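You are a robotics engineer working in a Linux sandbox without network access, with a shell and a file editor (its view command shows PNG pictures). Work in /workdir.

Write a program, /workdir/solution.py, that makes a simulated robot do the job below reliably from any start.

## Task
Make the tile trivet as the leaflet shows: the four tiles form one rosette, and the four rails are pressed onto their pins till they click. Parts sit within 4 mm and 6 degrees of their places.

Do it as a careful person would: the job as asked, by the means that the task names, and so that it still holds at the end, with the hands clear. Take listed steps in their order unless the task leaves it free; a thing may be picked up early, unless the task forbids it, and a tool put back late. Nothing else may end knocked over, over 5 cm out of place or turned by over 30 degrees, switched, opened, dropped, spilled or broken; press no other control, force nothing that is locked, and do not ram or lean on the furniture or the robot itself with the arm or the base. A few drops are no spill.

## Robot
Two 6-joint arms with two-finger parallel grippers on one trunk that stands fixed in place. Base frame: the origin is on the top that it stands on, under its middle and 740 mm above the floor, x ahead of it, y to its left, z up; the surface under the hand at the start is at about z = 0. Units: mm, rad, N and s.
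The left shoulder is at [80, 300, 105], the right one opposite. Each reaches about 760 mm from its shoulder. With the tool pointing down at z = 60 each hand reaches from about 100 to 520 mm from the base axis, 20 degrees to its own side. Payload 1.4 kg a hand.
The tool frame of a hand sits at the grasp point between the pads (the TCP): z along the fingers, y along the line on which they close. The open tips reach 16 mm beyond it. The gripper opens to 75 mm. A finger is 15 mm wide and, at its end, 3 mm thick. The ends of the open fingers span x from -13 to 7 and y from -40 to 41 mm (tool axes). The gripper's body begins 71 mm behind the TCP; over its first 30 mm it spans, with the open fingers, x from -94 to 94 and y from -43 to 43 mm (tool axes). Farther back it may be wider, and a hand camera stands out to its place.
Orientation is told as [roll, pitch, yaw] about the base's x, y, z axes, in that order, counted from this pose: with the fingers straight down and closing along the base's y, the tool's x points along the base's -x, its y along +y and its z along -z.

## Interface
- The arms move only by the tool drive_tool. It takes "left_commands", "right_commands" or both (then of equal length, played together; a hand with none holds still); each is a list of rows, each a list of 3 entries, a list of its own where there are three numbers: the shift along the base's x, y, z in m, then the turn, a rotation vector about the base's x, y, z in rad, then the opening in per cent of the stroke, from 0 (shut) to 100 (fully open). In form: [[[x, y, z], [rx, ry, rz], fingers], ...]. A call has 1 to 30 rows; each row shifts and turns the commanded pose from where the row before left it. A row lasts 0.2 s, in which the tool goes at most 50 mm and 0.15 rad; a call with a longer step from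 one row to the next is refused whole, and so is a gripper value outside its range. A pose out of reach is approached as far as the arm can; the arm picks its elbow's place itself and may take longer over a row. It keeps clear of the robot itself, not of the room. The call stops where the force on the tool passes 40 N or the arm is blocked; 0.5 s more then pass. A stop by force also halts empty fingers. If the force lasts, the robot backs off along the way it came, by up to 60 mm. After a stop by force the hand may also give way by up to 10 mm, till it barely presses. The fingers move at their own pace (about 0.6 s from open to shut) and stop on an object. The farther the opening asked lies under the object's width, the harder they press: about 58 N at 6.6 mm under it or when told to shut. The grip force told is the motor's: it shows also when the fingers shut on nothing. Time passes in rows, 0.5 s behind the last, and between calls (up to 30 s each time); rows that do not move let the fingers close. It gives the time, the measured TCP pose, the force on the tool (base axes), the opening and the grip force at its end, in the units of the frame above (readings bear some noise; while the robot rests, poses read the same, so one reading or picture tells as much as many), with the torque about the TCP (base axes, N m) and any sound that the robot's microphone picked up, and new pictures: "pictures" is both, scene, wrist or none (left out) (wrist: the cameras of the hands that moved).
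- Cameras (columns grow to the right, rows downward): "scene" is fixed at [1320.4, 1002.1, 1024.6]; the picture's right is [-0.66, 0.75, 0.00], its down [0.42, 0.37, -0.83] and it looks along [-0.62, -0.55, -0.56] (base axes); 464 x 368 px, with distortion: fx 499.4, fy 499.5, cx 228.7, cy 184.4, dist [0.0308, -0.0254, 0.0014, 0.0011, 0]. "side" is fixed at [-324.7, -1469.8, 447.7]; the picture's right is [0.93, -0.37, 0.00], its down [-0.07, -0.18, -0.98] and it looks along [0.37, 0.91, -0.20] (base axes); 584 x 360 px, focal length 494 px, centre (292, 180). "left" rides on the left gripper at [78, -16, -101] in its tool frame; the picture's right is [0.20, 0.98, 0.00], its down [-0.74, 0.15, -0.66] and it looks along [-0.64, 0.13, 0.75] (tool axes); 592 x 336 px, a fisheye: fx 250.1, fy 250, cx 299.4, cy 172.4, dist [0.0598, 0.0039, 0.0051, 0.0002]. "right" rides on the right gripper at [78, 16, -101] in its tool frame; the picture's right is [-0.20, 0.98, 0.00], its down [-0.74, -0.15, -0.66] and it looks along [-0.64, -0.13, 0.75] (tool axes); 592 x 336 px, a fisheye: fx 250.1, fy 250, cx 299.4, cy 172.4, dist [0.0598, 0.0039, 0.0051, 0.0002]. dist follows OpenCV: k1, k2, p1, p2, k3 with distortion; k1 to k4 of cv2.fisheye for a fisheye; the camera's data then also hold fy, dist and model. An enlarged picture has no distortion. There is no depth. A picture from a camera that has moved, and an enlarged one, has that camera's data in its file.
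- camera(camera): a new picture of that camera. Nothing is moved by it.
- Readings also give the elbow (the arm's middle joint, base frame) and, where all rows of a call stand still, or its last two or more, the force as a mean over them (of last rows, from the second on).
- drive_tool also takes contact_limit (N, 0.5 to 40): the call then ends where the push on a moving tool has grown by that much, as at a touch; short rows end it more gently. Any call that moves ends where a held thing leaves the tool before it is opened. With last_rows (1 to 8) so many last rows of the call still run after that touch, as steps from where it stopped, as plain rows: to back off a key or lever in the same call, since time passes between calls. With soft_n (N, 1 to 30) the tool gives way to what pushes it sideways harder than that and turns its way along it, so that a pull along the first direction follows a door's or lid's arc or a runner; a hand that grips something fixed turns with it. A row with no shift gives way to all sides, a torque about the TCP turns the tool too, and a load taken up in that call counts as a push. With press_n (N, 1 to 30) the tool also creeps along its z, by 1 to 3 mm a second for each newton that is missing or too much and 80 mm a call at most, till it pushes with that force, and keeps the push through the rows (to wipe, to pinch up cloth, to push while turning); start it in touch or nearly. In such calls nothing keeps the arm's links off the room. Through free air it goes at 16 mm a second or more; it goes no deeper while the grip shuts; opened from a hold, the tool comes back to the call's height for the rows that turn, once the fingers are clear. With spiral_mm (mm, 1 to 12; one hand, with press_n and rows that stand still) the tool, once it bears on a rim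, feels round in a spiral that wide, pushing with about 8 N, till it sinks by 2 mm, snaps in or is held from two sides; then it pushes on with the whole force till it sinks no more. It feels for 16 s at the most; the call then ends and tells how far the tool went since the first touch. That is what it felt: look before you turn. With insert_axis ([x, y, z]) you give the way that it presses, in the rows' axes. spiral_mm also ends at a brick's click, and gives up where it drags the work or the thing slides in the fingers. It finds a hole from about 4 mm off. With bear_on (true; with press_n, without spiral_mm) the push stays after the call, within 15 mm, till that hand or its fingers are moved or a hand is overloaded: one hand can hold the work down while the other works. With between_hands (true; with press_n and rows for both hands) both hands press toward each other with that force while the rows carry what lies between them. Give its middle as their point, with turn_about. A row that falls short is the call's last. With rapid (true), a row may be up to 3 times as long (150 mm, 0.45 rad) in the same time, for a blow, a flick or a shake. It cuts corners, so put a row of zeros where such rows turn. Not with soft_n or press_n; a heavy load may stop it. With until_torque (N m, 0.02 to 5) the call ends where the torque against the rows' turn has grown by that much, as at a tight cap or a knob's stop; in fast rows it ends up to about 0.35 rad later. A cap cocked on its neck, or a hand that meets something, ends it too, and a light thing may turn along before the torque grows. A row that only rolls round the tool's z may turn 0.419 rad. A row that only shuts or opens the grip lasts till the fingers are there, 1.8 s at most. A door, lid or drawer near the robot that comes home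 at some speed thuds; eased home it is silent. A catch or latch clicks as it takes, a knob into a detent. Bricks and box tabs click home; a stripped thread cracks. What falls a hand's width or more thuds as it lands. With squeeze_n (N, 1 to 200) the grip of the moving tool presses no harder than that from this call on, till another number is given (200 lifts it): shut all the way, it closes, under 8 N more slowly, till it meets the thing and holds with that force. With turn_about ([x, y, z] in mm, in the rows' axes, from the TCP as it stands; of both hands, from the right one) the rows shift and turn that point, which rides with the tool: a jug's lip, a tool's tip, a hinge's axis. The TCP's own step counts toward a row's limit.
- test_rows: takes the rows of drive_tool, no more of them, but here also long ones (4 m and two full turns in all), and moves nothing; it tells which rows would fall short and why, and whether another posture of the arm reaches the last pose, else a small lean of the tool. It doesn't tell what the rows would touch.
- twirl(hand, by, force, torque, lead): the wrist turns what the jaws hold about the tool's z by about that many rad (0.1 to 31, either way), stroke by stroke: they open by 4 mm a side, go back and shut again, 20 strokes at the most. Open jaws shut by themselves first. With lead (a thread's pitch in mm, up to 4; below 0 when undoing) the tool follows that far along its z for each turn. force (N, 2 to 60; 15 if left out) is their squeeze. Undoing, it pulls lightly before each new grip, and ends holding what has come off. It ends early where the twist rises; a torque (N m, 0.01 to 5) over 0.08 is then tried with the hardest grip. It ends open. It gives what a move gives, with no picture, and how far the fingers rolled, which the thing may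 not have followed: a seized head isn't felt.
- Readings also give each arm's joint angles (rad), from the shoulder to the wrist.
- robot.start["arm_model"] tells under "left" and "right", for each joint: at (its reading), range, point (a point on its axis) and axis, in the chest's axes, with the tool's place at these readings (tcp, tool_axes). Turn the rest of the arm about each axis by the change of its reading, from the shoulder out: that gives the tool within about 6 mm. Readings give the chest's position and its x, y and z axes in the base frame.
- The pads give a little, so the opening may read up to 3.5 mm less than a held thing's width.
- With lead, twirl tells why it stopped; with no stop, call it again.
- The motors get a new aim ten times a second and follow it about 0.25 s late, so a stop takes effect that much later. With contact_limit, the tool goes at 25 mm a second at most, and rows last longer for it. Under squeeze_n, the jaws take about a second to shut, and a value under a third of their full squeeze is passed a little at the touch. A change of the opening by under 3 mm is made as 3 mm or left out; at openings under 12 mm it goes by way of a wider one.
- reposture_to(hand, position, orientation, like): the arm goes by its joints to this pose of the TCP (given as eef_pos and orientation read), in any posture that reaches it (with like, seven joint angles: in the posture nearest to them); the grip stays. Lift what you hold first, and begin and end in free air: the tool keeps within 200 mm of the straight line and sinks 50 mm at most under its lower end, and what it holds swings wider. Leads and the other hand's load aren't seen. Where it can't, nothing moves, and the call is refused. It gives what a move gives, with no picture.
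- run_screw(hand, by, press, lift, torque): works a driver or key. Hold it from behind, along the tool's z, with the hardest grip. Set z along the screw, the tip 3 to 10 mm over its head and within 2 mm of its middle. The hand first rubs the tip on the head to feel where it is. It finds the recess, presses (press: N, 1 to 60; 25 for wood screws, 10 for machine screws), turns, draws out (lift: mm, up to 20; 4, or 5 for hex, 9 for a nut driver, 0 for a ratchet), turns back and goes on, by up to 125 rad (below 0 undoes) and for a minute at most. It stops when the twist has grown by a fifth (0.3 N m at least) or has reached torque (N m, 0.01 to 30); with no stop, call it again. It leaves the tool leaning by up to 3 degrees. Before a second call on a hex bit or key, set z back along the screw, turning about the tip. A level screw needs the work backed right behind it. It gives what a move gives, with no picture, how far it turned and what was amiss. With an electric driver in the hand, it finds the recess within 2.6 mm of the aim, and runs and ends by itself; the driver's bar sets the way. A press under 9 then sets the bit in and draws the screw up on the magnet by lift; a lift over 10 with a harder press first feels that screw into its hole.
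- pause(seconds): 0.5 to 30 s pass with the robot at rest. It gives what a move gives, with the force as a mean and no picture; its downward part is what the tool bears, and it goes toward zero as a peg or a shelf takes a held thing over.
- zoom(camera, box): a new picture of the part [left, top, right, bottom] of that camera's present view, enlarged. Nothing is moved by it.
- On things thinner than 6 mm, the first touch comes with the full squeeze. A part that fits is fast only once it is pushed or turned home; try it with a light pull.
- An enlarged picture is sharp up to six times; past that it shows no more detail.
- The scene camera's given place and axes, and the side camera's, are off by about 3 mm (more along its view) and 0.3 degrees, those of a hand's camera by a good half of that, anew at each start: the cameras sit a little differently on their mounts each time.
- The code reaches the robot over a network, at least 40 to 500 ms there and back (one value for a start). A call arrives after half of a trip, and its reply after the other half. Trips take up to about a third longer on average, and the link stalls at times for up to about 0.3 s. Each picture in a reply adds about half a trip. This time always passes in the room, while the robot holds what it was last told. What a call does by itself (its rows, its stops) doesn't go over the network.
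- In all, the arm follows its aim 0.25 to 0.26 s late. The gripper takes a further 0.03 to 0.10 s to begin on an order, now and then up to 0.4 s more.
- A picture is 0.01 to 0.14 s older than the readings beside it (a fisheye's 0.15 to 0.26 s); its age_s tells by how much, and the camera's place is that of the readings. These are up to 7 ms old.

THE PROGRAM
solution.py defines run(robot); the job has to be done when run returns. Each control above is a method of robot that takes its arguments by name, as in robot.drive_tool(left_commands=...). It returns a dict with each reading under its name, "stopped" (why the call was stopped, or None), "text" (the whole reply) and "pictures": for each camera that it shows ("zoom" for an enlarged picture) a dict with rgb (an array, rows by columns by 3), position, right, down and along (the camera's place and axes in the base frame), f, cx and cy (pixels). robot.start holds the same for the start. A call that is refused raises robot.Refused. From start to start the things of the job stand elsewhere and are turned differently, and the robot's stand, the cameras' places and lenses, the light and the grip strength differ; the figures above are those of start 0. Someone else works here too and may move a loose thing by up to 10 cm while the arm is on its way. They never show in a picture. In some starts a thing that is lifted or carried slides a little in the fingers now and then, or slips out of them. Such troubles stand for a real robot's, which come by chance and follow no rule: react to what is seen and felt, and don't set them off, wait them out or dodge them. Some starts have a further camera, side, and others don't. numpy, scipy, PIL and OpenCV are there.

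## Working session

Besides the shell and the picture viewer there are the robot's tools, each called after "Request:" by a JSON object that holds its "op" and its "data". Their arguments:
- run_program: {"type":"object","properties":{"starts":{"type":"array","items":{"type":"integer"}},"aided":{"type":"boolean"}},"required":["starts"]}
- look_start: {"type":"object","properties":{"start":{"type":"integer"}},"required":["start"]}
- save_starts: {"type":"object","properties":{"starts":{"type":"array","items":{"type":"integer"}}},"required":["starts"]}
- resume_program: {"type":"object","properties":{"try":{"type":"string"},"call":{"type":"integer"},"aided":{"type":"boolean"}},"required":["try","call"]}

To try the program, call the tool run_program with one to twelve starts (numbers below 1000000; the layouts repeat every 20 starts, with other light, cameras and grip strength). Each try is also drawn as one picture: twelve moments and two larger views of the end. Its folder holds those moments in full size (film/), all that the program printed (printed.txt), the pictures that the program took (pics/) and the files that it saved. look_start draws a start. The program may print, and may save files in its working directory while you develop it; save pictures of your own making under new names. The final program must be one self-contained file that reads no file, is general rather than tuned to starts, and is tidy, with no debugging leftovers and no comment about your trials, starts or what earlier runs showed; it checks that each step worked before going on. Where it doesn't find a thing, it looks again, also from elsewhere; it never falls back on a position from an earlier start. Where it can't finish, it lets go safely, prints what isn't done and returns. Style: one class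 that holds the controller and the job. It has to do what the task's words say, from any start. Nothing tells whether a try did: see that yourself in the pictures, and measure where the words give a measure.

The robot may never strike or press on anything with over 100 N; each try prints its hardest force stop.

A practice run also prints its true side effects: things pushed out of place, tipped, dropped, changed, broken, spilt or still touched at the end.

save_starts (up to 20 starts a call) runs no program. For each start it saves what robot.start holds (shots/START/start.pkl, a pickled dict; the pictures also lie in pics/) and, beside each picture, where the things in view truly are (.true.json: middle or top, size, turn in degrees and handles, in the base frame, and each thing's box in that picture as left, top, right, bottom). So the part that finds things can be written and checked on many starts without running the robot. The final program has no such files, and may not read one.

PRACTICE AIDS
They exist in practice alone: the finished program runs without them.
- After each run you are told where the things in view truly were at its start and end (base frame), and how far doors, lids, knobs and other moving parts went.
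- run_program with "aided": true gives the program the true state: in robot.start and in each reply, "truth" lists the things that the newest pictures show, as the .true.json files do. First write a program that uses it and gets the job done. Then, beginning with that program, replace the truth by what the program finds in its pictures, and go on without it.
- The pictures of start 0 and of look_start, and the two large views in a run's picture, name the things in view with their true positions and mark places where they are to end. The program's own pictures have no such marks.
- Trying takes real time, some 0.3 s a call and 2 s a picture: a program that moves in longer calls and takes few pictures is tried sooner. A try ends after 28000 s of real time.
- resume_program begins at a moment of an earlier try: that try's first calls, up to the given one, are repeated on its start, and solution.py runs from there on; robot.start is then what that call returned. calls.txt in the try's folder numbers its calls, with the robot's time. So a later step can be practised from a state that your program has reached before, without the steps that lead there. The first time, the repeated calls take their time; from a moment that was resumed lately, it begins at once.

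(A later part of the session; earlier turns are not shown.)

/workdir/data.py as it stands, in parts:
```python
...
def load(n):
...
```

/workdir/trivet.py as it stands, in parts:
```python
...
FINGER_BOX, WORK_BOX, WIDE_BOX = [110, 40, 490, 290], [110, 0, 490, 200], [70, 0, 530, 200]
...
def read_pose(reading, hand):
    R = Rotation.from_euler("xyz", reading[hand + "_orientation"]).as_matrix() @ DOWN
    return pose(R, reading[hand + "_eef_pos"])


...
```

View /workdir/v/a.png

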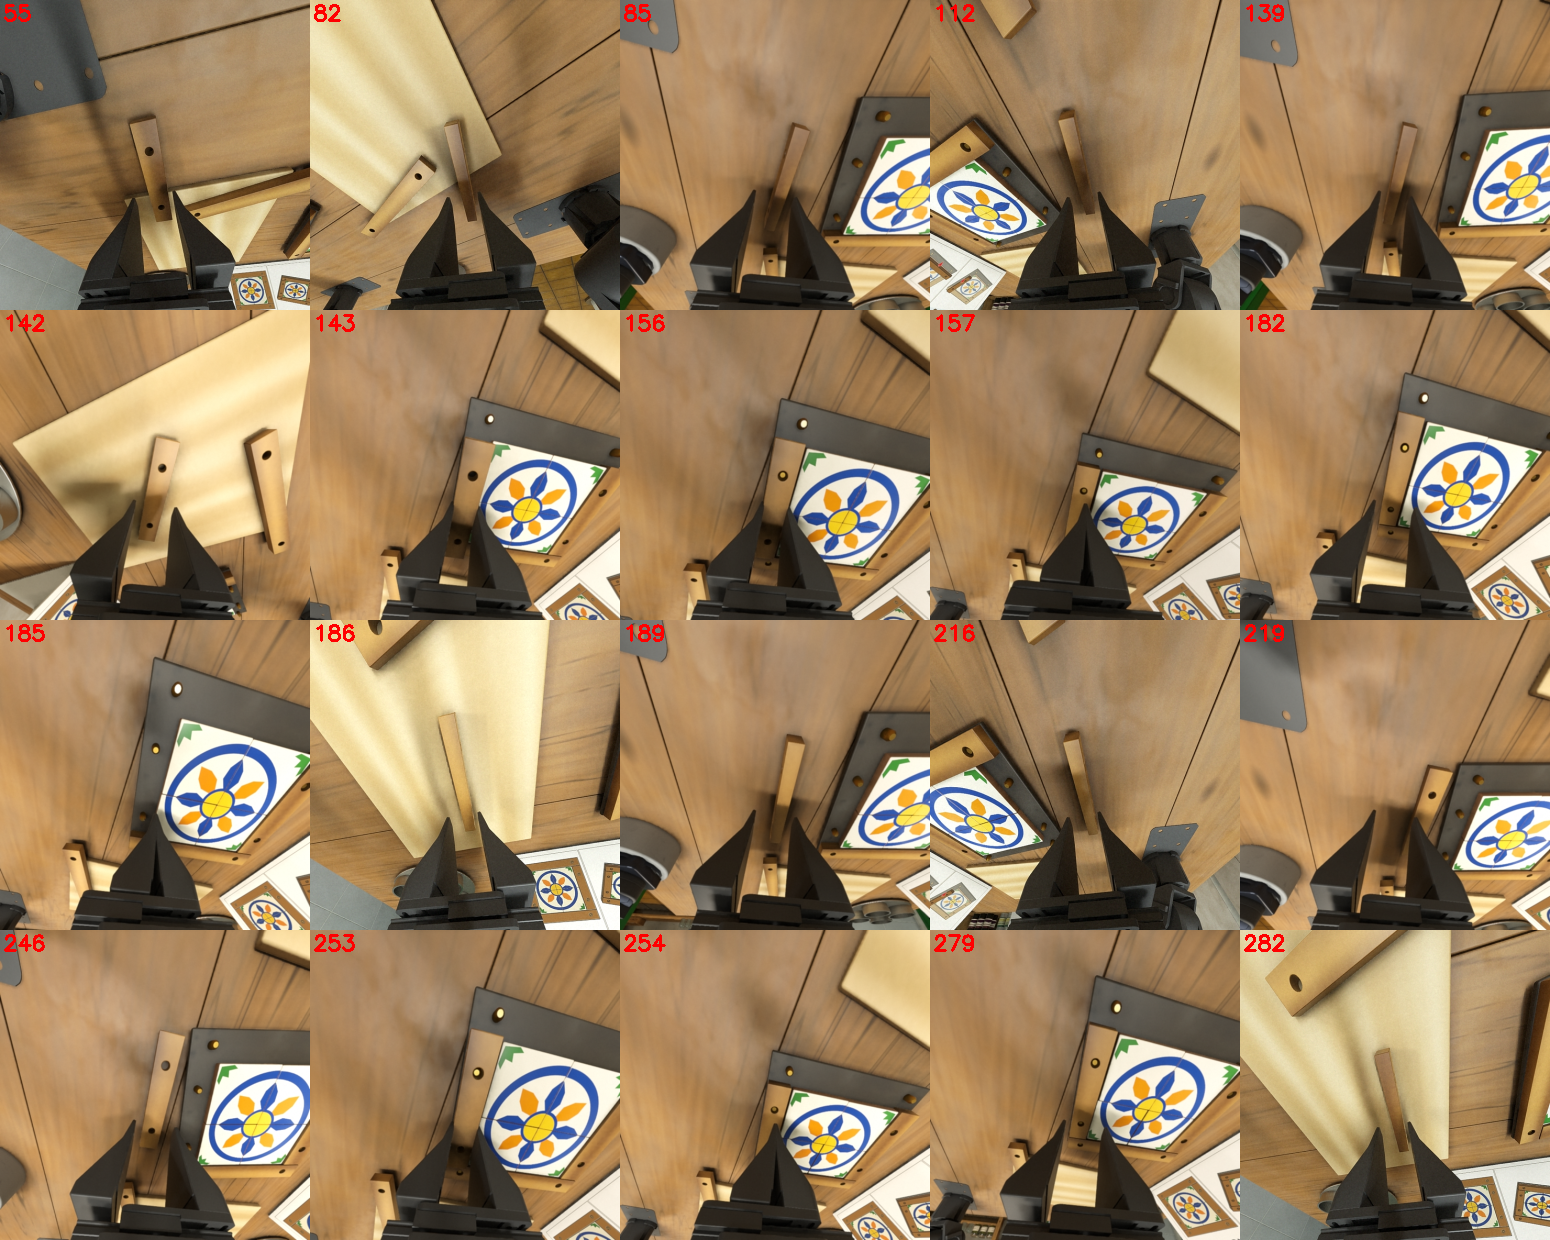

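```bash
cd /workdir && cat src/40_plan.py
```

```text
# ---------------------------------------------------------------- planning

UNREACHABLE, DETOUR_COST = 1000.0, 8.0
LANDING = flat(0, -9)  # a tile is set down this far from its place, to leave room for the inner finger
LEANS = np.radians([0, 8, -8, 16, -16, 24, -24])


def finger_points(gap, spare):
    """Points on the fingers, with room to spare round them."""
    rings = [a + s * (b - a) for a, b in zip(FINGER, FINGER[1:]) for s in np.linspace(0, 1, 6)]
    return np.array([(x, side * (gap / 2 + y), z) for side in (-1, 1) for z, x0, x1, thick in rings
                     for x in np.linspace(x0 - spare, x1 + spare, 4) for y in (0, thick + spare)])


BODY = np.array(list(product(np.linspace(-102, 102, 9), (-50, 0, 50), (-64, -130))))


def clearance(points, things):
    return min([points[:, 2].min()] + [outside(other, points).min() for other in things])


def overhead(arm, tool):
    """The tool raised for travel, clear of the arm's column, and leaned outward as far as it takes to stay in reach."""
    outward = (tool[:3, 3] - arm.points[0]) * [1, 1, 0]
    radius = norm(outward)
    T = pose(p=outward * max(0.0, 200 / radius - 1) + max(0.0, TRAVEL_HEIGHT - tool[2, 3]) * Z) @ tool
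    leaned = [turn_about(cross(outward, Z) / radius, T[:3, 3], lean) @ T for lean in np.radians(np.arange(0, 16, 2))]
    return next((option for option in leaned if leeway(arm, posture(arm, option)) > 0.04), T)


def sweep(arm, first, last, stands):
    """Poses from one to another by even joint motion, never lower than the straight way, and drawn back toward the
    robot as far as it takes to pass the leaflet with room to spare."""
    a, b = inverse(arm, first), inverse(arm, last)
    count = int(max(np.abs(b - a).max() / 0.13, norm(last[:3, 3] - first[:3, 3]) / 40)) + 2
    path = [forward(arm, q) @ arm.tool for q in np.linspace(a, b, count)]
    path = [raised(T, max(0.0, z - T[2, 3])) for T, z in zip(path, np.linspace(first[2, 3], last[2, 3], count))]
    points = np.vstack([BODY, apply(arm.held.pose, arm.held.shape.corners) if arm.held else finger_points(STROKE, 0)])
    for limit in range(440, 290, -15):
        path = [flat(min(0.0, limit - T[0, 3]), 0) @ T for T in path]
        if all(outside(stand, apply(T, points)).min() > 25 for T in path for stand in stands):
            break
    return path + [last]


def strain(arm, tool, points, things):
    """How awkward a tool pose is: near the joints' ends, the robot's body or some thing, or tried in vain before."""
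    room = min(leeway(arm, posture(arm, T)) for T in (tool, raised(tool, HOVER)))
    bulges = apply(tool, [arm.mount[:3, 3] * [1.15, 1.25, 1], (-44, 0, -65), (-44, 0, -185)])[:, :2]
    camera, wrist = norm(bulges[:2] - arm.points[0][:2], axis=1)
    if room < 0.03 or camera < 84 or wrist < 145 or norm(bulges[1:], axis=1).min() < 135:
        return UNREACHABLE
    tight = max(0.0, 1 - clearance(apply(tool, points), things))
    failures = sum(np.abs((T - tool)[:3] * [50, 50, 50, 1]).max() < 5 for T in arm.tried)
    return max(0.0, 1 - room / 0.25) ** 2 * 2 + max(0.0, 1 - (wrist - 145) / 40) ** 2 + 3 * tight + 4 * failures


def grips(shape, lie, shifts, depth):
    """Ways to hold a thing that lies so, with the fingers closing along y: the tool's pose on it, and a cost."""
    top = np.abs(lie[2, :3]) @ shape.half
    for turn, lean, shift in product((0, np.pi), LEANS, shifts):
        R = rot(turn * Z) @ rot(lean * Y) @ DOWN
        tip = np.array([shift, 0, top - depth + 5 * abs(np.sin(lean))])
        yield inv(lie) @ pose(R, tip - TIP * R[:, 2]), (lean / 0.2) ** 2 + (shift / 14) ** 2


def width_of(shape, grip):
    return 2 * np.abs(grip[:3, 1]) @ shape.half


def backed(grip, distance):
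    """A grip drawn back from the thing, square to its upper face."""
    axis = np.abs(grip[:3, 2]).argmax()
    return pose(p=-np.sign(grip[axis, 2]) * distance * np.eye(3)[axis]) @ grip


def centred(T):
    """A thing's pose in the tool's frame, once the fingers have shut on it."""
    axis = np.abs(T[1, :3]).argmax()
    return pose(rot(cross(T[:3, axis] * np.sign(T[1, axis]), Y)) @ T[:3, :3], T[:3, 3] * [1, 0, 1])


def takes(arms, part, lie, things):
    """The ways to pick a part up, as moves that have no goal yet."""
    points = np.vstack([finger_points(2 * np.abs(lie[1, :3]) @ part.shape.half + 13, 2.5), BODY])
    things = [other for other in things if other is not part]
    beside = sum(other.shape is TILE and outside(part, apply(other.pose, TILE.corners)).min() < 5 for other in things)
    depth = GRIP_DEPTH / 2 if beside > 1 and part.shape is not TILE else GRIP_DEPTH
    moves = [Record(arm=arm, part=part, grip=grip, cost=cost + strain(arm, part.pose @ grip, points, things))
             for arm in arms for grip, cost in grips(part.shape, lie, (0, 15, -15), depth)]
    return sorted((move for move in moves if move.cost < UNREACHABLE), key=lambda move: move.cost)


def best_move(moves, goals, things):
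    """The cheapest of these moves when it has to end at one of the goals."""
    best = Record(cost=UNREACHABLE)
    for move, goal in product(moves, goals):
        if move.cost < best.cost:
            points = np.vstack([finger_points(width_of(move.part.shape, move.grip) + 4, 0.5), BODY])
            cost = move.cost + strain(move.arm, goal @ move.grip, points, things)
            if cost < best.cost:
                best = Record(arm=move.arm, part=move.part, grip=move.grip, goal=goal, cost=cost)
    return best


def free_spots(arms, shape, things):
    """Spots on the table or a board, between the shoulders, where a part can rest with room for the fingers."""
    shoulders = np.array([arm.points[0] for arm in arms])
    spots = [(x, y, yaw) for x in shoulders[0, 0] + np.arange(120, 350, 20)
             for y in np.arange(*sorted(shoulders[:, 1]), 20) for yaw in np.arange(0, np.pi, np.pi / 6)]
    x, y, yaw = np.array(spots).T[..., None]
    outline = (shape.core[:, 0] + 1j * shape.core[:, 1]) * np.exp(1j * yaw) + x + 1j * y
    points = np.dstack([outline.real, outline.imag, np.full(outline.shape, 5.0)])
    room, level = np.full(len(spots), 45.0), np.zeros(len(spots))
    for other in things:
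        if other.shape.name == "board":
            inside = -(np.abs(apply(inv(other.pose), points)) - other.shape.half)[..., :2].max(axis=(1, 2))
            level[inside > 5] = 2 * other.shape.half[2]
            room = np.minimum(room, np.where(inside > 5, 20 + inside / 2, outside(other, points).min(axis=1) + 5))
        else:
            room = np.minimum(room, outside(other, points + [0, 0, other.pose[2, 3] - 5]).min(axis=1))
    order = np.argsort(-room + np.abs(y[:, 0]) / 40)
    return [flat(*spots[i][:2], level[i], spots[i][2]) for i in order if room[i] > 18]


def rolled_on(part):
    """How a part is to rest next, a quarter turn nearer to top up, and how it is tipped on an edge to fall that way."""
    turns, half = quarters(part.pose), part.shape.half
    rest = raised(ON_SIDE, half[1]) if turns == 2 else flat(0, 0, half[2])
    return rest, turn_about(X, half * [0, -1, 1 if turns == 2 else -1], np.radians([0, 40, 23][turns]))


def slack_of(tile, place):
    """How far a tile's outer edges stand off from where they lie when it is tight, along the base's x and y."""
    now, tight = apply(tile.pose, TILE.corners), apply(place, TILE.corners)
    return np.array([now[:, 0].max() - tight[:, 0].max(), tight[:, 1].min() - now[:, 1].min()])
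```

```bash
cd /workdir && sed -n 300,330p runs/029_start1015/calls.txt | tr '\n' ';'; echo; sed -n 394,408p runs/029_start1015/calls.txt | tr '\n' ';'; echo;  sed -n 466,490p runs/029_start1015/calls.txt | tr '\n' ';'; echo; cat dev.py; cat stub.py; cat exp.py | head -80
```

```text
300 545.8 s zoom;301 547.1 s drive_tool;302 547.2 s zoom;303 554.7 s drive_tool;304 561.4 s drive_tool;305 562.9 s drive_tool;306 564.0 s drive_tool;307 564.1 s zoom;308 565.5 s drive_tool;309 566.7 s drive_tool;310 567.8 s drive_tool;311 569.0 s drive_tool;312 573.5 s drive_tool;313 574.4 s drive_tool;314 575.3 s drive_tool;315 576.4 s drive_tool;316 577.8 s drive_tool;317 581.1 s drive_tool;318 582.6 s drive_tool;319 582.7 s zoom;320 584.1 s drive_tool;321 584.2 s zoom;322 591.0 s drive_tool;323 592.9 s drive_tool;324 599.6 s drive_tool;325 601.0 s drive_tool;326 602.1 s drive_tool;327 602.3 s zoom;328 609.2 s drive_tool;329 610.6 s drive_tool;330 612.5 s drive_tool;
394 802.3 s drive_tool;395 803.4 s drive_tool;396 803.6 s zoom;397 805.0 s drive_tool;398 806.2 s drive_tool;399 807.1 s drive_tool;400 807.9 s drive_tool;401 808.8 s drive_tool;402 810.1 s drive_tool;403 816.7 s drive_tool;404 818.6 s drive_tool;405 820.4 s drive_tool;406 820.6 s zoom;407 823.4 s drive_tool;408 823.5 s zoom;
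466 993.5 s zoom;467 996.8 s drive_tool;468 997.9 s drive_tool;469 998.0 s zoom;470 999.4 s drive_tool;471 1000.3 s drive_tool;472 1001.5 s drive_tool;473 1002.6 s drive_tool;474 1003.9 s drive_tool;475 1007.1 s drive_tool;476 1008.6 s drive_tool;477 1009.5 s drive_tool;478 1010.6 s drive_tool;479 1012.1 s drive_tool;480 1016.3 s drive_tool;481 1017.4 s drive_tool;482 1017.5 s zoom;483 1018.8 s drive_tool;484 1019.0 s zoom;485 1024.5 s drive_tool;486 1025.7 s drive_tool;487 1025.9 s zoom;488 1027.0 s drive_tool;489 1027.9 s drive_tool;490 1029.1 s drive_tool;
"""Logging harness for practice runs."""
import sys,os,pickle,time,traceback,copy
sys.path.insert(0,'/workdir')
import types
trivet=sys.modules['trivet']=types.ModuleType('trivet')
exec(compile(open('/workdir/trivet.py').read().replace("information=information)","information=information, met=met[free], pixels=project(view, apply(inv(camera) @ T, shown[:, PLACE]))[free])"),'/workdir/trivet.py','exec'),trivet.__dict__)
from trivet import *
np.set_printoptions(precision=2,suppress=True,linewidth=190)
_fit=trivet.fit
CUR={'fits':None}
def fit_(view,edges,guess,spread,slack,others=()):
    r=_fit(view,edges,guess,spread,slack,others)
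    if CUR['fits'] is not None and hasattr(r,'pixels'): CUR['fits'].append((id(edges) if len(edges)<1 else (len(edges)>330,tuple(spread)),r))
    return r
trivet.fit=fit_
def draw(v,fits):
    im=cv2.cvtColor(v.rgb.astype(np.uint8),cv2.COLOR_RGB2BGR)
    for f in fits:
        if not len(f.pixels): continue
        for p,m in zip(f.pixels,f.met):
            cv2.circle(im,tuple(np.round(p*16).astype(int)),14,(0,int(255*m),int(255*(1-m))),-1,cv2.LINE_AA,4)
    for k,f in enumerate(fits): cv2.putText(im,'%.2f/%.2f'%(f.score,f.seen),(5,585-20*k),0,0.6,(255,0,255),2)
    return im
def tw(T): d=twist(T); return np.r_[d[:3],np.degrees(d[3:])]
class Proxy:
    def __init__(s,robot): s.robot=robot; s.start=robot.start; s.calls=0; s.pics=0; s.f=open('readings.txt','w',buffering=1); s.truth=robot.start.get('truth')
    def __getattr__(s,name):
        f=getattr(s.robot,name)
        if name=='Refused': return f
        def g(**k):
            s.calls+=1; r=f(**k)
            if name=='zoom': s.pics+=1; s.truth=r.get('truth')
            t=r.get('text','')
            for h in HANDS:
                if h+'_commands' in k:
                    c=k[h+'_commands']; who='>'.join(f.name for f in traceback.extract_stack()[-6:-2] if 'trivet' in f.filename)
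                    print(s.calls,who[-28:],h[0],len(c),np.sum([x[0] for x in c],0).round(4)*1000,k.get('press_n',''),'->',r[h+'_eef_pos'],'F',np.round(r[h+'_ft_force']).astype(int),'gap',r[h+'_finger_gap'],r.get('heard') or '',file=s.f)
            if r.get('stopped') or 'reach' in t or r.get('heard'): print('   !! call',s.calls,name,'stopped:',r.get('stopped'),'| sound:',r.get('heard'),'|',[l for l in t.split('\n') if 'reach' in l or 'short' in l][:1] if 'reach' in t else '')
            return r
        return g
class Dev(TrivetJob):
    save=True
    def __init__(s,robot):
        super().__init__(Proxy(robot)); s.last=None; s.n=0; os.makedirs('o',exist_ok=True); s.depth=0
    def flush(s):
        if s.last is not None:
            v,tag,state=s.last; best={}
            for k,f in CUR['fits'] or []:
                if k not in best or f.score>best[k].score: best[k]=f
            im=draw(v,list(best.values())); cv2.putText(im,'%d %s'%(s.n,tag),(5,20),0,0.7,(0,0,255),2)
            cv2.imwrite('o/%03d.jpg'%s.n,im,[cv2.IMWRITE_JPEG_QUALITY,85])
            if s.save: pickle.dump(state,open('o/%03d.pkl'%s.n,'wb'))
            s.scores=' '.join('%.2f/%.2f'%(f.score,f.seen) for f in best.values())
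        s.last=None; CUR['fits']=None
    def view(s,arm,box):
        s.flush(); v=super().view(arm,box); s.n+=1
        tag='>'.join(f.name for f in traceback.extract_stack()[-7:-1] if 'trivet' in f.filename)[-45:]
        pk=lambda L:[(x.shape.name,x.pose) for x in L]
        a=copy.copy(arm); a.held=pk([arm.held])[0] if arm.held else None
        w=copy.copy(v); w.arm=a; w.rgb=cv2.imencode('.jpg',v.rgb.astype(np.uint8),[cv2.IMWRITE_JPEG_QUALITY,97,cv2.IMWRITE_JPEG_SAMPLING_FACTOR,cv2.IMWRITE_JPEG_SAMPLING_FACTOR_444])[1]; w.free=np.packbits(v.free>.5)
        s.last=(v,tag,pickle.loads(pickle.dumps(dict(view=w,tag=tag,base=s.base,fitted=pk(s.fitted),loose=pk(s.loose),truth=s.robot.truth,call=s.robot.calls))))
        CUR['fits']=[] if box==WORK_BOX else None
        return v
    def say(s,*a): print('%3d/%3d'%(s.robot.calls,s.n),*a,flush=True)
    def survey(s,*a,**k):
        try: super().survey(*a,**k)
        finally:
            if s.base is not None: s.say('survey base',s.base[:2,3],np.degrees(yaw_of(s.base)).round(1),'loose',' '.join(x.shape.name[0]+'%d,%d,%d'%tuple(x.pose[:3,3].round()) for x in s.loose),'fix',len(s.boards),len(s.stands))
    def plan(s,*a):
        s.checkpoint(); m=super().plan(*a); s.say('PLAN step',len(s.fitted),m.part.shape.name,m.part.pose[:3,3],m.arm.hand,'cost %.1f'%m.cost,'lean %.0f'%np.degrees(np.arccos(np.abs(m.grip[:3,2]).max())),'via %s'%m.rest[:3,3] if hasattr(m,'rest') else ''); return m
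    def checkpoint(s):
        pk=lambda L:[(x.shape.name,x.shape.half,x.pose) for x in L]
        if not any(a.held for a in s.arms): pickle.dump(dict(arms=s.arms,base=s.base,fitted=pk(s.fitted),loose=pk(s.loose),fixtures=pk(s.boards+s.stands)),open('state%d.pkl'%s.robot.calls,'wb'))
    def inspect(s,arm,part):
        T=part.pose
        try: super().inspect(arm,part)
        finally: s.flush(); s.say('inspect',tw(inv(T)@part.pose),s.scores)
    def pick(s,arm,part,grip):
        super().pick(arm,part,grip); s.flush(); s.say('picked gap',s.gap(arm),'hold',tw(grip@arm.held.pose))
    def watch(s,arm,*a,**k):
        B=s.base; H=arm.held.pose if arm.held else None
        try: return super().watch(arm,*a,**k)
        finally:
            if H is not None:
                s.flush(); T=inv(s.base)@s.tool(arm)@arm.held.pose; P=STEPS[len(s.fitted)][1]; P=P if arm.held.shape is TILE else like(P,T)
                s.say('watch dbase',tw(inv(B)@s.base)[[0,1,2,5]],'dhold',tw(inv(H)@arm.held.pose),'off',T[:3,3]-P[:3,3],tw(T@inv(P))[3:],s.scores)
    def press(s,arm):
        T=s.tool(arm); c=s.robot.calls; super().press(arm); s.say('press stages',s.robot.calls-c-1,'clicked',s.clicked,'moved',tw(inv(T)@s.tool(arm)))
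    def measure(s,arm,part):
        B=s.base
        try: return super().measure(arm,part)
        finally:
            s.flush(); T=part.pose; P=STEPS[([i for i,x in enumerate(s.fitted) if x is part]+[min(len(s.fitted),7)])[0]][1]; P=P if part.shape is TILE else like(P,T)
            s.say('measure dbase',tw(inv(B)@s.base)[[0,1,2,5]],'off',T[:3,3]-P[:3,3],tw(T@inv(P))[3:],'slack',slack_of(part,P) if part.shape is TILE else '',s.scores)
def restore(robot,path,cls=Dev):
    st=pickle.load(open(path,'rb')); j=cls.__new__(cls)
    SH={'base':BASE,'tile':TILE,'long rail':LONG,'short rail':SHORT,'stand':STAND,'leaflet':LEAFLET}
    un=lambda L:[thing(SH.get(a) or BOARDS[int(h[0]>110)],p) for a,h,p in L]
    j.robot=Proxy(robot); j.reading=robot.start; j.arms=st['arms']; j.base=st['base']; j.marks=[]; j.clicked=False
    j.fitted,j.loose,F=un(st['fitted']),un(st['loose']),un(st['fixtures']); j.boards=[x for x in F if x.shape.name=='board']; j.stands=[x if x.shape is STAND else thing(STAND,x.pose@flat(0,0,-96)) for x in F if x.shape.name!='board']; j.last=None; j.n=0; os.makedirs('o',exist_ok=True)
    if 'left_eef_pos' not in j.reading: j.reading=robot.pause(seconds=.5)
    return j
def go(j,f=None):
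    t0=time.time(); out=sys.stdout; sys.stdout=open('log.txt','w',buffering=1)
    try: (f or j.run)()
    except Exception: traceback.print_exc(file=sys.stdout)
    j.flush(); sys.stdout.close(); sys.stdout=out
    print(''.join(l[:130] for l in open('log.txt') if l.startswith(('Setback','Not','Trace','The')) or 'Error' in l),'real time %.0f s, %d pictures, fitted %d'%(time.time()-t0,j.n,len(j.fitted)))
import sys; sys.path.insert(0,'/workdir')
from dev import *
def run(robot): go(Dev(robot))
import numpy as np, cv2, pickle, sys
from kin import *
np.set_printoptions(precision=2,suppress=True,linewidth=160)
class X:
    def __init__(s,robot):
        s.r=robot; s.last=robot.start; s.log=[]
        s.cmd={h:(np.array(robot.start[h+'_eef_pos']),Rrpy(robot.start[h+'_orientation'])) for h in('left','right')}
        s.grip={'left':100,'right':100}
    def pose(s,h): return np.array(s.last[h+'_eef_pos']),Rrpy(s.last[h+'_orientation'])
    def rows(s,h,rows,tag='',**k):
        r=s.r.drive_tool(**{h+'_commands':rows},**k)
        p,R=s.cmd[h]
        for a,b,g in rows: p=p+np.array(a)*1000; R=rot(b)@R
        s.cmd[h]=(p,R); s.last=r; s.grip[h]=rows[-1][2]
        pm,Rm=s.pose(h)
        print(tag,'t',r['time'],'cmd',p,'meas-cmd',pm-p,np.degrees(rv(Rm@R.T)),'F',r[h+'_ft_force'],'gap',r[h+'_finger_gap'],r['stopped'])
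        s.log.append(('move',tag,h,p,R,r))
        return r
    def go(s,h,p,R,g=None,v=30,hold=0,tag='',**k):
        p0,R0=s.cmd[h]; d=np.array(p)-p0; w=rv(R@R0.T); g=s.grip[h] if g is None else g
        n=int(max(1,np.ceil(np.linalg.norm(d)/v),np.ceil(np.linalg.norm(w)/0.12)))
        rows=[[list(d/n/1000),list(w/n),g]]*n+[[[0,0,0],[0,0,0],g]]*hold
        while len(rows)>30:
            s.rows(h,rows[:30],tag); rows=rows[30:]
        return s.rows(h,rows,tag,**k)
    def pic(s,h,tag='',box=None):
        r=s.r.camera(camera=h) if box is None else s.r.zoom(camera=h,box=box)
        s.log.append(('pic',tag,h,s.cmd.get(h),s.last,r)); return r
    def save(s): pickle.dump((s.r.start,s.log),open('log.pkl','wb'))
```

```bash
cd /workdir && cat src/00_head.py src/10_geom.py
```

```text
"""Assemble the tile trivet in the order of its leaflet."""
from contextlib import suppress
from itertools import product
from types import SimpleNamespace as Record

import cv2
import numpy as np
from scipy.optimize import least_squares, linear_sum_assignment
from scipy.spatial.transform import Rotation

HANDS = ("left", "right")
JOINTS = [0, 1, 3, 4, 5, 6]
STICTION = np.radians([0.15, 0.2, 0.25, 0.18, 0.1, 0.18])
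STIFFNESS = np.array([80e3, 80e3, 80e3, 10e3, 10e3, 10e3])  # N mm per rad
STROKE, TIP, GRIP_DEPTH, HOVER, TRAVEL_HEIGHT = 75.0, 15.0, 7.0, 35.0, 68.0
FINGER_BOX, WORK_BOX, WIDE_BOX = [110, 40, 490, 290], [110, 0, 490, 200], [70, 0, 530, 200]
# An arm's reading errors: six joint offsets, the sag of shoulder and elbow, and a shift.
USUAL_ERRORS = np.r_[np.radians([0, -0.3, 0, 0, 0, 0, 1.0, 0.2]), 0, 0, 0]
ERROR_SPREAD = np.r_[np.radians([0.6, 0.4, 1.3, 1.7, 1.6, 2.5, 0.3, 0.3]), 1, 1, 1]

# ---------------------------------------------------------------- geometry

X, Y, Z = np.eye(3)
DOWN = np.diag([-1.0, 1.0, -1.0])
inv = np.linalg.inv
norm = np.linalg.norm


def rot(vector):
    return cv2.Rodrigues(np.asarray(vector, float))[0]


def rotvec(R):
    return Rotation.from_matrix(R[:3, :3]).as_rotvec()


def pose(R=None, p=(0, 0, 0)):
    T = np.eye(4)
    T[:3, :3] = np.eye(3) if R is None else R
    T[:3, 3] = p
    return T


def flat(x, y, z=0.0, yaw=0.0):
    return pose(rot([0, 0, yaw]), (x, y, z))


def apply(T, points):
    return np.asarray(points, float) @ T[:3, :3].T + T[:3, 3]


def yaw_of(T):
    return np.arctan2(T[1, 0], T[0, 0])


def twist(T):
    """Shift and rotation vector of a pose."""
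    return np.r_[T[:3, 3], rotvec(T)]


def untwist(d):
    return pose(rot(d[3:]), d[:3])


def rolled(angle):
    return pose(rot([angle, 0, 0]))


def row_between(a, b):
    """The shift and turn, along and about the robot's axes, from one pose to another."""
    return np.r_[b[:3, 3] - a[:3, 3], rotvec(b[:3, :3] @ a[:3, :3].T)]


def raised(T, dz):
    return pose(p=(0, 0, dz)) @ T


def cross(a, b):
    return np.array([a[1] * b[2] - a[2] * b[1], a[2] * b[0] - a[0] * b[2], a[0] * b[1] - a[1] * b[0]])


def angle_about(axis, a, b):
    return np.arctan2(axis @ cross(a, b), a @ b - (axis @ a) * (axis @ b))


def turn_about(axis, point, angle):
    R = rot(axis * angle)
    return pose(R, point - R @ point)


def make_arm(start, hand):
    """The kinematic chain of one arm, its camera mount and its (yet unknown) reading errors."""
    model = start["arm_model"][hand]
    chest = pose(np.array(start["chest axes"], float).T, start["chest position"])
    axes = np.array(model["axis"])[JOINTS] @ chest[:3, :3].T
    picture = start["pictures"][hand]
    camera = pose(np.array([picture["right"], picture["down"], picture["along"]]).T, picture["position"])
    arm = Record(
        hand=hand, at=np.array(model["at"])[JOINTS], limits=np.array(model["range"])[JOINTS],
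        points=apply(chest, np.array(model["point"])[JOINTS]), axes=axes / norm(axes, axis=1)[:, None],
        tool=chest @ pose(rot(rotvec(np.array(model["tool_axes"]).T)), model["tcp"]),
        mount=untwist(twist(inv(read_pose(start, hand)) @ camera)),
        opening=100.0, lead=np.zeros(6), held=None, hold_known=False, origin=None, parked=True, tried=[])
    arm.wrist = arm.points[4] + arm.axes[4] * (arm.axes[4] @ (arm.points[5] - arm.points[4]))
    straight = arm.at[2] - angle_about(arm.axes[1], *np.diff(arm.points[1:4], axis=0))
    arm.limits[2, 0] = max(arm.limits[2, 0], straight + 0.3)
    arm.errors, arm.goal = anchored(arm, USUAL_ERRORS), arm.at
    return arm


def read_pose(reading, hand):
    R = Rotation.from_euler("xyz", reading[hand + "_orientation"]).as_matrix() @ DOWN
    return pose(R, reading[hand + "_eef_pos"])


def forward(arm, q, joints=6):
    """How the first joints move what lies beyond them, from the model's own posture to q."""
    T = np.eye(4)
    for i in range(joints):
        T = T @ turn_about(arm.axes[i], arm.points[i], q[i] - arm.at[i])
    return T


def inverse(arm, tool):
    """Joint angles for a tool pose; the elbow is straight where it is too far off."""
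    a, p = arm.axes, arm.points
    motion = tool @ inv(arm.tool)
    d1 = angle_about(a[0], arm.wrist - p[0], apply(motion, arm.wrist) - p[0])
    motion = turn_about(a[0], p[0], -d1) @ motion
    roll_axis = motion[:3, :3] @ a[5]
    pitch = angle_about(a[1], cross(a[1], a[5]), cross(a[1], roll_axis))
    rest = rot(-pitch * a[1]) @ motion[:3, :3]
    d5 = angle_about(a[4], a[5], rest @ a[5])
    d6 = angle_about(a[5], a[4], rot(-d5 * a[4]) @ rest @ a[4])
    upper, fore = p[2] - p[1], p[3] - p[2]
    span = apply(motion, arm.wrist) + rot(pitch * a[1]) @ (p[3] - arm.wrist) - p[1]
    cosine = (span @ span - upper @ upper - fore @ fore) / (2 * norm(upper) * norm(fore))
    bend = np.arccos(np.clip(cosine, -1, 1))
    d3 = bend - angle_about(a[1], upper, fore)
    d2 = angle_about(a[1], upper + rot(d3 * a[1]) @ fore, span)
    q = arm.at + [d1, d2, d3, pitch - d2 - d3, d5, d6]
    q[5] = (q[5] + np.pi) % (2 * np.pi) - np.pi
    return q


def true_joints(arm, q, errors=None):
    """The angles that the links really have at the readings q: offsets, and sag under the arm's weight."""
    errors = arm.errors if errors is None else errors
    elbow, wrist = apply(forward(arm, q, 2), arm.points[2]), apply(forward(arm, q, 4), arm.wrist)
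    shoulder = apply(forward(arm, q, 1), arm.points[1])
    levers = norm((wrist - shoulder)[:2]) / 300 - 1, norm((wrist - elbow)[:2]) / 300 - 0.8
    return q + errors[:6] + [0, errors[6] * levers[0], errors[7] * levers[1], 0, 0, 0]


def correction(arm, q, errors=None):
    """The motion that takes the tool from where it is read to where it is."""
    errors = arm.errors if errors is None else errors
    return pose(p=errors[8:11]) @ forward(arm, true_joints(arm, q, errors)) @ inv(forward(arm, q))


def anchored(arm, errors):
    """The errors with their shift counted from the starting posture, where the tool's place is read best."""
    tcp = arm.tool[:3, 3]
    return np.r_[errors[:8], 2 * errors[8:] + tcp - apply(correction(arm, arm.at, errors), tcp)]


def posture(arm, tool):
    """The joint angles that are read when the tool truly is at a pose."""
    q = inverse(arm, pose(p=-arm.errors[8:]) @ tool)
    return 2 * q - true_joints(arm, q)


def leeway(arm, q):
    """How far (rad) the joints are from their ends; below 0 the posture is out of reach."""
    return min((q - arm.limits[:, 0]).min(), (arm.limits[:, 1] - q).min())


def pressing(arm, q, force):
    """The pose to command so that the fingertips, held up at the posture q, press straight down with a force."""
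    tip = apply(forward(arm, q) @ arm.tool, TIP * Z)
    links = [forward(arm, q, joint) for joint in range(6)]
    levers = [cross(T[:3, :3] @ axis, tip - apply(T, point))[2] for T, axis, point in zip(links, arm.axes, arm.points)]
    return forward(arm, np.clip(q - force * np.array(levers) / STIFFNESS, *(arm.limits + [0.02, -0.02]).T)) @ arm.tool


def station(arm, azimuth, radius, height, lean=0.0, roll=0.0):
    """A tool pose about the arm's shoulder. Angles are in degrees; the azimuth counts away from the other arm."""
    side = np.sign(arm.points[0][1])
    R = rot([0, -np.radians(lean), 0]) @ rot([0, 0, np.radians(roll)]) @ DOWN
    return flat(*arm.points[0][:2], 0, side * np.radians(azimuth)) @ pose(R, (radius, 0, height))
```

```bash
cd /workdir && cp -r src src_v5 && cp trivet.py trivet_v5.py && cat > solution.py <<'E'
import sys; sys.path.insert(0,'/workdir')
import numpy as np
from trivet import read_pose, WORK_BOX
np.set_printoptions(precision=2,suppress=True,linewidth=190)
def run(robot):
    def show(tag):
        r=robot.zoom(camera='right',box=[110,40,490,290])
        print(tag,[t for t in r['truth'] if 'short' in str(t.get('name'))])
    r=robot.pause(seconds=.5); T=read_pose(r,'right'); print(T, r['right_finger_gap'])
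    show('before')
    g=21/75*100
    r=robot.drive_tool(right_commands=[[[0,0,0],[0,0,0],g]]); print(r['right_eef_pos'],r['right_finger_gap'])
    show('open')
    for k in range(4):
        r=robot.drive_tool(right_commands=[[list(-T[:3,2]*.006),[0,0,0],g]]); print(r['right_eef_pos'])
        show('back')
E
```

```text
(no output)
```

Request:
{"op": "resume_program", "data": {"try": "029_start1015", "call": 314, "aided": true}}

```text
start 1015: the program ran to its end; ended at 583 s after 12 calls; force stops 0; side effects: none; picture: runs/030_start1015/film.png
truly, at the start (base frame, mm): trivet base middle [326.0, 141.0, 11.0], turned -169.0 degrees; patterned tile middle [290.0, 293.0, 15.0], turned 80.0 degrees; patterned tile middle [403.0, 329.0, 15.0], turned 0.0 degrees; patterned tile middle [370.0, 440.0, 15.0], turned 5.0 degrees; patterned tile middle [219.0, 429.0, 10.0], turned -146.0 degrees; long rail middle [214.0, -67.0, 17.0], turned 104.0 degrees; short rail middle [350.0, -43.0, 17.0], turned 106.0 degrees; long rail middle [386.0, -155.0, 17.0], turned 50.0 degrees; short rail middle [171.0, -176.0, 14.0], turned 92.0 degrees; tile board middle [356.0, 361.0, 5.0], turned -89.0 degrees; trivet leaflet middle [578.0, 170.0, 133.0], turned -88.0 degrees; jar carrier middle [575.0, -213.0, 16.0], turned -90.0 degrees; rail board middle [323.0, -117.0, 5.0], turned -88.0 degrees
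truly, at the end (base frame, mm): trivet base middle [326.0, 141.0, 11.0], turned -169.0 degrees; patterned tile middle [305.0, 106.0, 16.0], turned -169.0 degrees; patterned tile middle [362.0, 117.0, 16.0], turned -79.0 degrees; patterned tile middle [350.0, 174.0, 16.0], turned 12.0 degrees; patterned tile middle [293.0, 163.0, 16.0], turned 101.0 degrees; long rail middle [214.0, -67.0, 17.0], turned 104.0 degrees; short rail middle [395.0, 155.0, 18.0], turned -168.0 degrees; long rail middle [340.0, 72.0, 18.0], turned 11.0 degrees; short rail middle [185.0, 120.0, 11.0], turned 177.0 degrees; tile board middle [356.0, 361.0, 5.0], turned -89.0 degrees; rail board middle [323.0, -117.0, 5.0], turned -88.0 degrees; trivet leaflet middle [578.0, 170.0, 133.0], turned -88.0 degrees
[[ -0.03  -0.66   0.75 171.4 ]
 [ -1.     0.07   0.02 121.9 ]
 [ -0.06  -0.75  -0.66  46.5 ]
 [  0.     0.     0.     1.  ]] 12.1
before [{'name': 'short rail', 'centre': [395.0, 155.0, 18.0], 'size': [22.0, 117.0, 13.0], 'yaw': -168.0, 'tilt': 0, 'foot_top_z': [11.0, 24.0]}, {'name': 'short rail', 'centre': [187.0, 119.0, 31.0], 'size': [22.0, 117.0, 13.0], 'yaw': 179.0, 'tilt': 141, 'foot_top_z': [19.0, 44.0]}]
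[171.3, 122.3, 46.4] 21.1
open [{'name': 'short rail', 'centre': [395.0, 155.0, 18.0], 'size': [22.0, 117.0, 13.0], 'yaw': -168.0, 'tilt': 0, 'foot_top_z': [11.0, 24.0]}, {'name': 'short rail', 'centre': [185.0, 120.0, 11.0], 'size': [22.0, 117.0, 13.0], 'yaw': -3.0, 'tilt': 90, 'foot_top_z': [0.0, 22.0]}]
[169.1, 121.1, 47.1]
back [{'name': 'short rail', 'centre': [395.0, 155.0, 18.0], 'size': [22.0, 117.0, 13.0], 'yaw': -168.0, 'tilt': 0, 'foot_top_z': [11.0, 24.0]}, {'name': 'short rail', 'centre': [185.0, 120.0, 11.0], 'size': [22.0, 117.0, 13.0], 'yaw': 177.0, 'tilt': 90, 'foot_top_z': [0.0, 22.0]}]
[162.4, 121.6, 49.1]
back [{'name': 'short rail', 'centre': [395.0, 155.0, 18.0], 'size': [22.0, 117.0, 13.0], 'yaw': -168.0, 'tilt': 0, 'foot_top_z': [11.0, 24.0]}, {'name': 'short rail', 'centre': [185.0, 120.0, 11.0], 'size': [22.0, 117.0, 13.0], 'yaw': 177.0, 'tilt': 90, 'foot_top_z': [0.0, 22.0]}]
[158.3, 121.8, 53.9]
back [{'name': 'short rail', 'centre': [395.0, 155.0, 18.0], 'size': [22.0, 117.0, 13.0], 'yaw': -168.0, 'tilt': 0, 'foot_top_z': [11.0, 24.0]}, {'name': 'short rail', 'centre': [185.0, 120.0, 11.0], 'size': [22.0, 117.0, 13.0], 'yaw': 177.0, 'tilt': 90, 'foot_top_z': [0.0, 22.0]}]
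[154.4, 120.9, 56.1]
back [{'name': 'short rail', 'centre': [395.0, 155.0, 18.0], 'size': [22.0, 117.0, 13.0], 'yaw': -168.0, 'tilt': 0, 'foot_top_z': [11.0, 24.0]}, {'name': 'short rail', 'centre': [185.0, 120.0, 11.0], 'size': [22.0, 117.0, 13.0], 'yaw': 177.0, 'tilt': 90, 'foot_top_z': [0.0, 22.0]}]
```

```bash
cd /workdir && cat > solution.py <<'E'
import sys; sys.path.insert(0,'/workdir')
import numpy as np
from trivet import read_pose, WORK_BOX
np.set_printoptions(precision=2,suppress=True,linewidth=190)
def run(robot):
    print(robot.start['text'][:1500])
    r=robot.test_rows(right_commands=[[[0,0,-.005],[0,0,0],0]]*4); print(r['text'], list(r))
    r=robot.drive_tool(right_commands=[[[0,0,-.005],[0,0,0],0]]*3,pictures='scene'); print(r['text'][:700])
E
```

```text
(no output)
```

Request:
{"op": "resume_program", "data": {"try": "029_start1015", "call": 314}}

```text
start 1015: the program ran to its end; ended at 576 s after 2 calls; force stops 0; side effects: tv short1 is still touched; picture: runs/031_start1015/film.png
truly, at the start (base frame, mm): trivet base middle [326.0, 141.0, 11.0], turned -169.0 degrees; patterned tile middle [290.0, 293.0, 15.0], turned 80.0 degrees; patterned tile middle [403.0, 329.0, 15.0], turned 0.0 degrees; patterned tile middle [370.0, 440.0, 15.0], turned 5.0 degrees; patterned tile middle [219.0, 429.0, 10.0], turned -146.0 degrees; long rail middle [214.0, -67.0, 17.0], turned 104.0 degrees; short rail middle [350.0, -43.0, 17.0], turned 106.0 degrees; long rail middle [386.0, -155.0, 17.0], turned 50.0 degrees; short rail middle [171.0, -176.0, 14.0], turned 92.0 degrees; tile board middle [356.0, 361.0, 5.0], turned -89.0 degrees; trivet leaflet middle [578.0, 170.0, 133.0], turned -88.0 degrees; jar carrier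 middle [575.0, -213.0, 16.0], turned -90.0 degrees; rail board middle [323.0, -117.0, 5.0], turned -88.0 degrees
truly, at the end (base frame, mm): trivet base middle [326.0, 141.0, 11.0], turned -169.0 degrees; patterned tile middle [305.0, 106.0, 16.0], turned -169.0 degrees; patterned tile middle [362.0, 117.0, 16.0], turned -79.0 degrees; patterned tile middle [350.0, 174.0, 16.0], turned 12.0 degrees; patterned tile middle [293.0, 163.0, 16.0], turned 101.0 degrees; long rail middle [214.0, -67.0, 17.0], turned 104.0 degrees; short rail middle [395.0, 155.0, 18.0], turned -168.0 degrees; long rail middle [340.0, 72.0, 18.0], turned 11.0 degrees; short rail middle [187.0, 119.0, 31.0], turned 179.0 degrees; tile board middle [356.0, 361.0, 5.0], turned -89.0 degrees; rail board middle [323.0, -117.0, 5.0], turned -88.0 degrees; trivet leaflet middle [578.0, 170.0, 133.0], turned -88.0 degrees
time: 575.3
left_eef_pos: [252.9, 487.8, 147.5]
left_orientation: [0.011, 0.033, 0.815]
left_ft_force: [-0.7, -0.4, -0.9]
left_moment: [0.01, -0.04, -0.03]
left_finger_gap: 0.0
left_grip_force: 40.5
left_joint angles: [-0.773, 0.19, 0.0, 1.534, 1.45, 1.58, 0.042]
left_elbow: [110.0, 348.8, 364.1]
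right_eef_pos: [171.4, 121.9, 46.5]
right_orientation: [-0.845, -0.059, 1.539]
right_ft_force: [-1.2, 1.4, 2.2]
right_moment: [0.17, 0.29, 0.08]
right_finger_gap: 12.1
right_grip_force: 52.6
right_joint angles: [1.595, 0.838, 0.0, 1.164, 1.143, 2.417, 0.086]
right_elbow: [55.0, -83.9, 281.8]
right hand out of reach, approached as far as the arm can: row 1 (row 1: the arm would meet the robot's body; short by 5.0 mm and 0.0 rad)
right joints allow a turn about the tool's z of: [1.92, 0.0]
chest position: [0.1, -0.1, 105.0]
chest axes: [[1.0, 0.0, 0.0], [0.0, 1.0, 0.0], [0.0, 0.0, 1.0]]
right hand would fall short: row 1, 2, 3, 4 (row 1: the arm would meet the robot's body; short by 5.0 mm and 0.0 rad; no clear posture reaches the last pose from here; it does with the tool turned by [0.0, 0.262, 0.017] rad about the base axes) ['stopped', 'text', 'right hand would fall short', 'pictures']
time: 576.3
left_eef_pos: [252.9, 487.8, 147.5]
left_orientation: [0.011, 0.033, 0.815]
left_ft_force: [-0.5, -0.9, -0.9]
left_moment: [-0.01, -0.02, -0.02]
left_finger_gap: 0.0
left_grip_force: 40.7
left_joint angles: [-0.773, 0.19, 0.0, 1.534, 1.45, 1.58, 0.042]
left_elbow: [110.0, 348.8, 364.1]
right_eef_pos: [171.4, 121.9, 46.5]
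right_orientation: [-0.845, -0.059, 1.539]
right_ft_force: [-0.9, 1.5, 2.5]
right_moment: [0.17, 0.27, 0.09]
right_finger_gap: 12.1
right_grip_force: 53.2
right_joint angles: [1.595, 0.838, 0.0, 1.164, 1.143, 2.417, 0.086]
right_elbow: [55.0, -83.9, 281.8]
right hand out of reach, approached as far as the arm can: row 1 (row 1: the arm would meet the robot's body
```

```bash
cd /workdir && cp trivet.py solution.py && cat > fails.py <<'E'
import glob,os,cv2,json,sys,numpy as np
ims=[]
for d in sorted(sum((glob.glob('runs/%s_start*'%r) for r in sys.argv[1:]),[])):
    if d.endswith('029_start1015'): continue
    fs=sorted(glob.glob(d+'/pics/*_zoom.png'),key=lambda f:int(os.path.basename(f).split('_')[0]))
    F=[json.load(open(f[:-3]+'json'))['f'] for f in fs]
    wide=F[2]
    why=[l.strip()[9:] for l in open(d+'/printed.txt') if l.startswith('Setback')]
    k=0
    for i in range(14,len(fs)-1):
        if abs(F[i]-wide)>8 and abs(F[i+1]-wide)<8:
            for j in (i-3,i) if 0 else (i,):
                im=cv2.resize(cv2.imread(fs[j]),(310,310),interpolation=cv2.INTER_AREA)
                cv2.putText(im,d[-4:]+' #%d'%(j+1),(3,20),0,.7,(0,0,255),2); cv2.putText(im,why[k][4:44] if k<len(why) else '',(3,300),0,.42,(255,0,255),1); ims.append(im)
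            print(d,j+1,os.path.basename(fs[j]),why[k] if k<len(why) else '');k+=1
while len(ims)%5: ims.append(np.zeros_like(ims[0]))
cv2.imwrite('v/a.png',np.vstack([np.hstack(ims[i:i+5]) for i in range(0,len(ims),5)]))
E
python3 fails.py 028 029
```

```text
runs/028_start1000 16 063_zoom.png the long rail isn't where it was
runs/028_start1004 55 280_zoom.png the short rail isn't where it was
runs/028_start1006 60 298_zoom.png the long rail isn't between the fingers as it should be
runs/028_start1009 15 046_zoom.png the long rail isn't where it was
runs/028_start1011 26 135_zoom.png the tile isn't between the fingers as it should be
runs/029_start1010 32 155_zoom.png the tile isn't where it was
runs/029_start1012 19 083_zoom.png the short rail isn't between the fingers as it should be
runs/029_start1014 44 222_zoom.png the tile isn't where it was
runs/029_start1017 15 046_zoom.png the long rail isn't where it was
runs/029_start1018 61 291_zoom.png the short rail isn't where it was
runs/029_start1018 76 331_zoom.png the fingers don't get down beside the short rail
```

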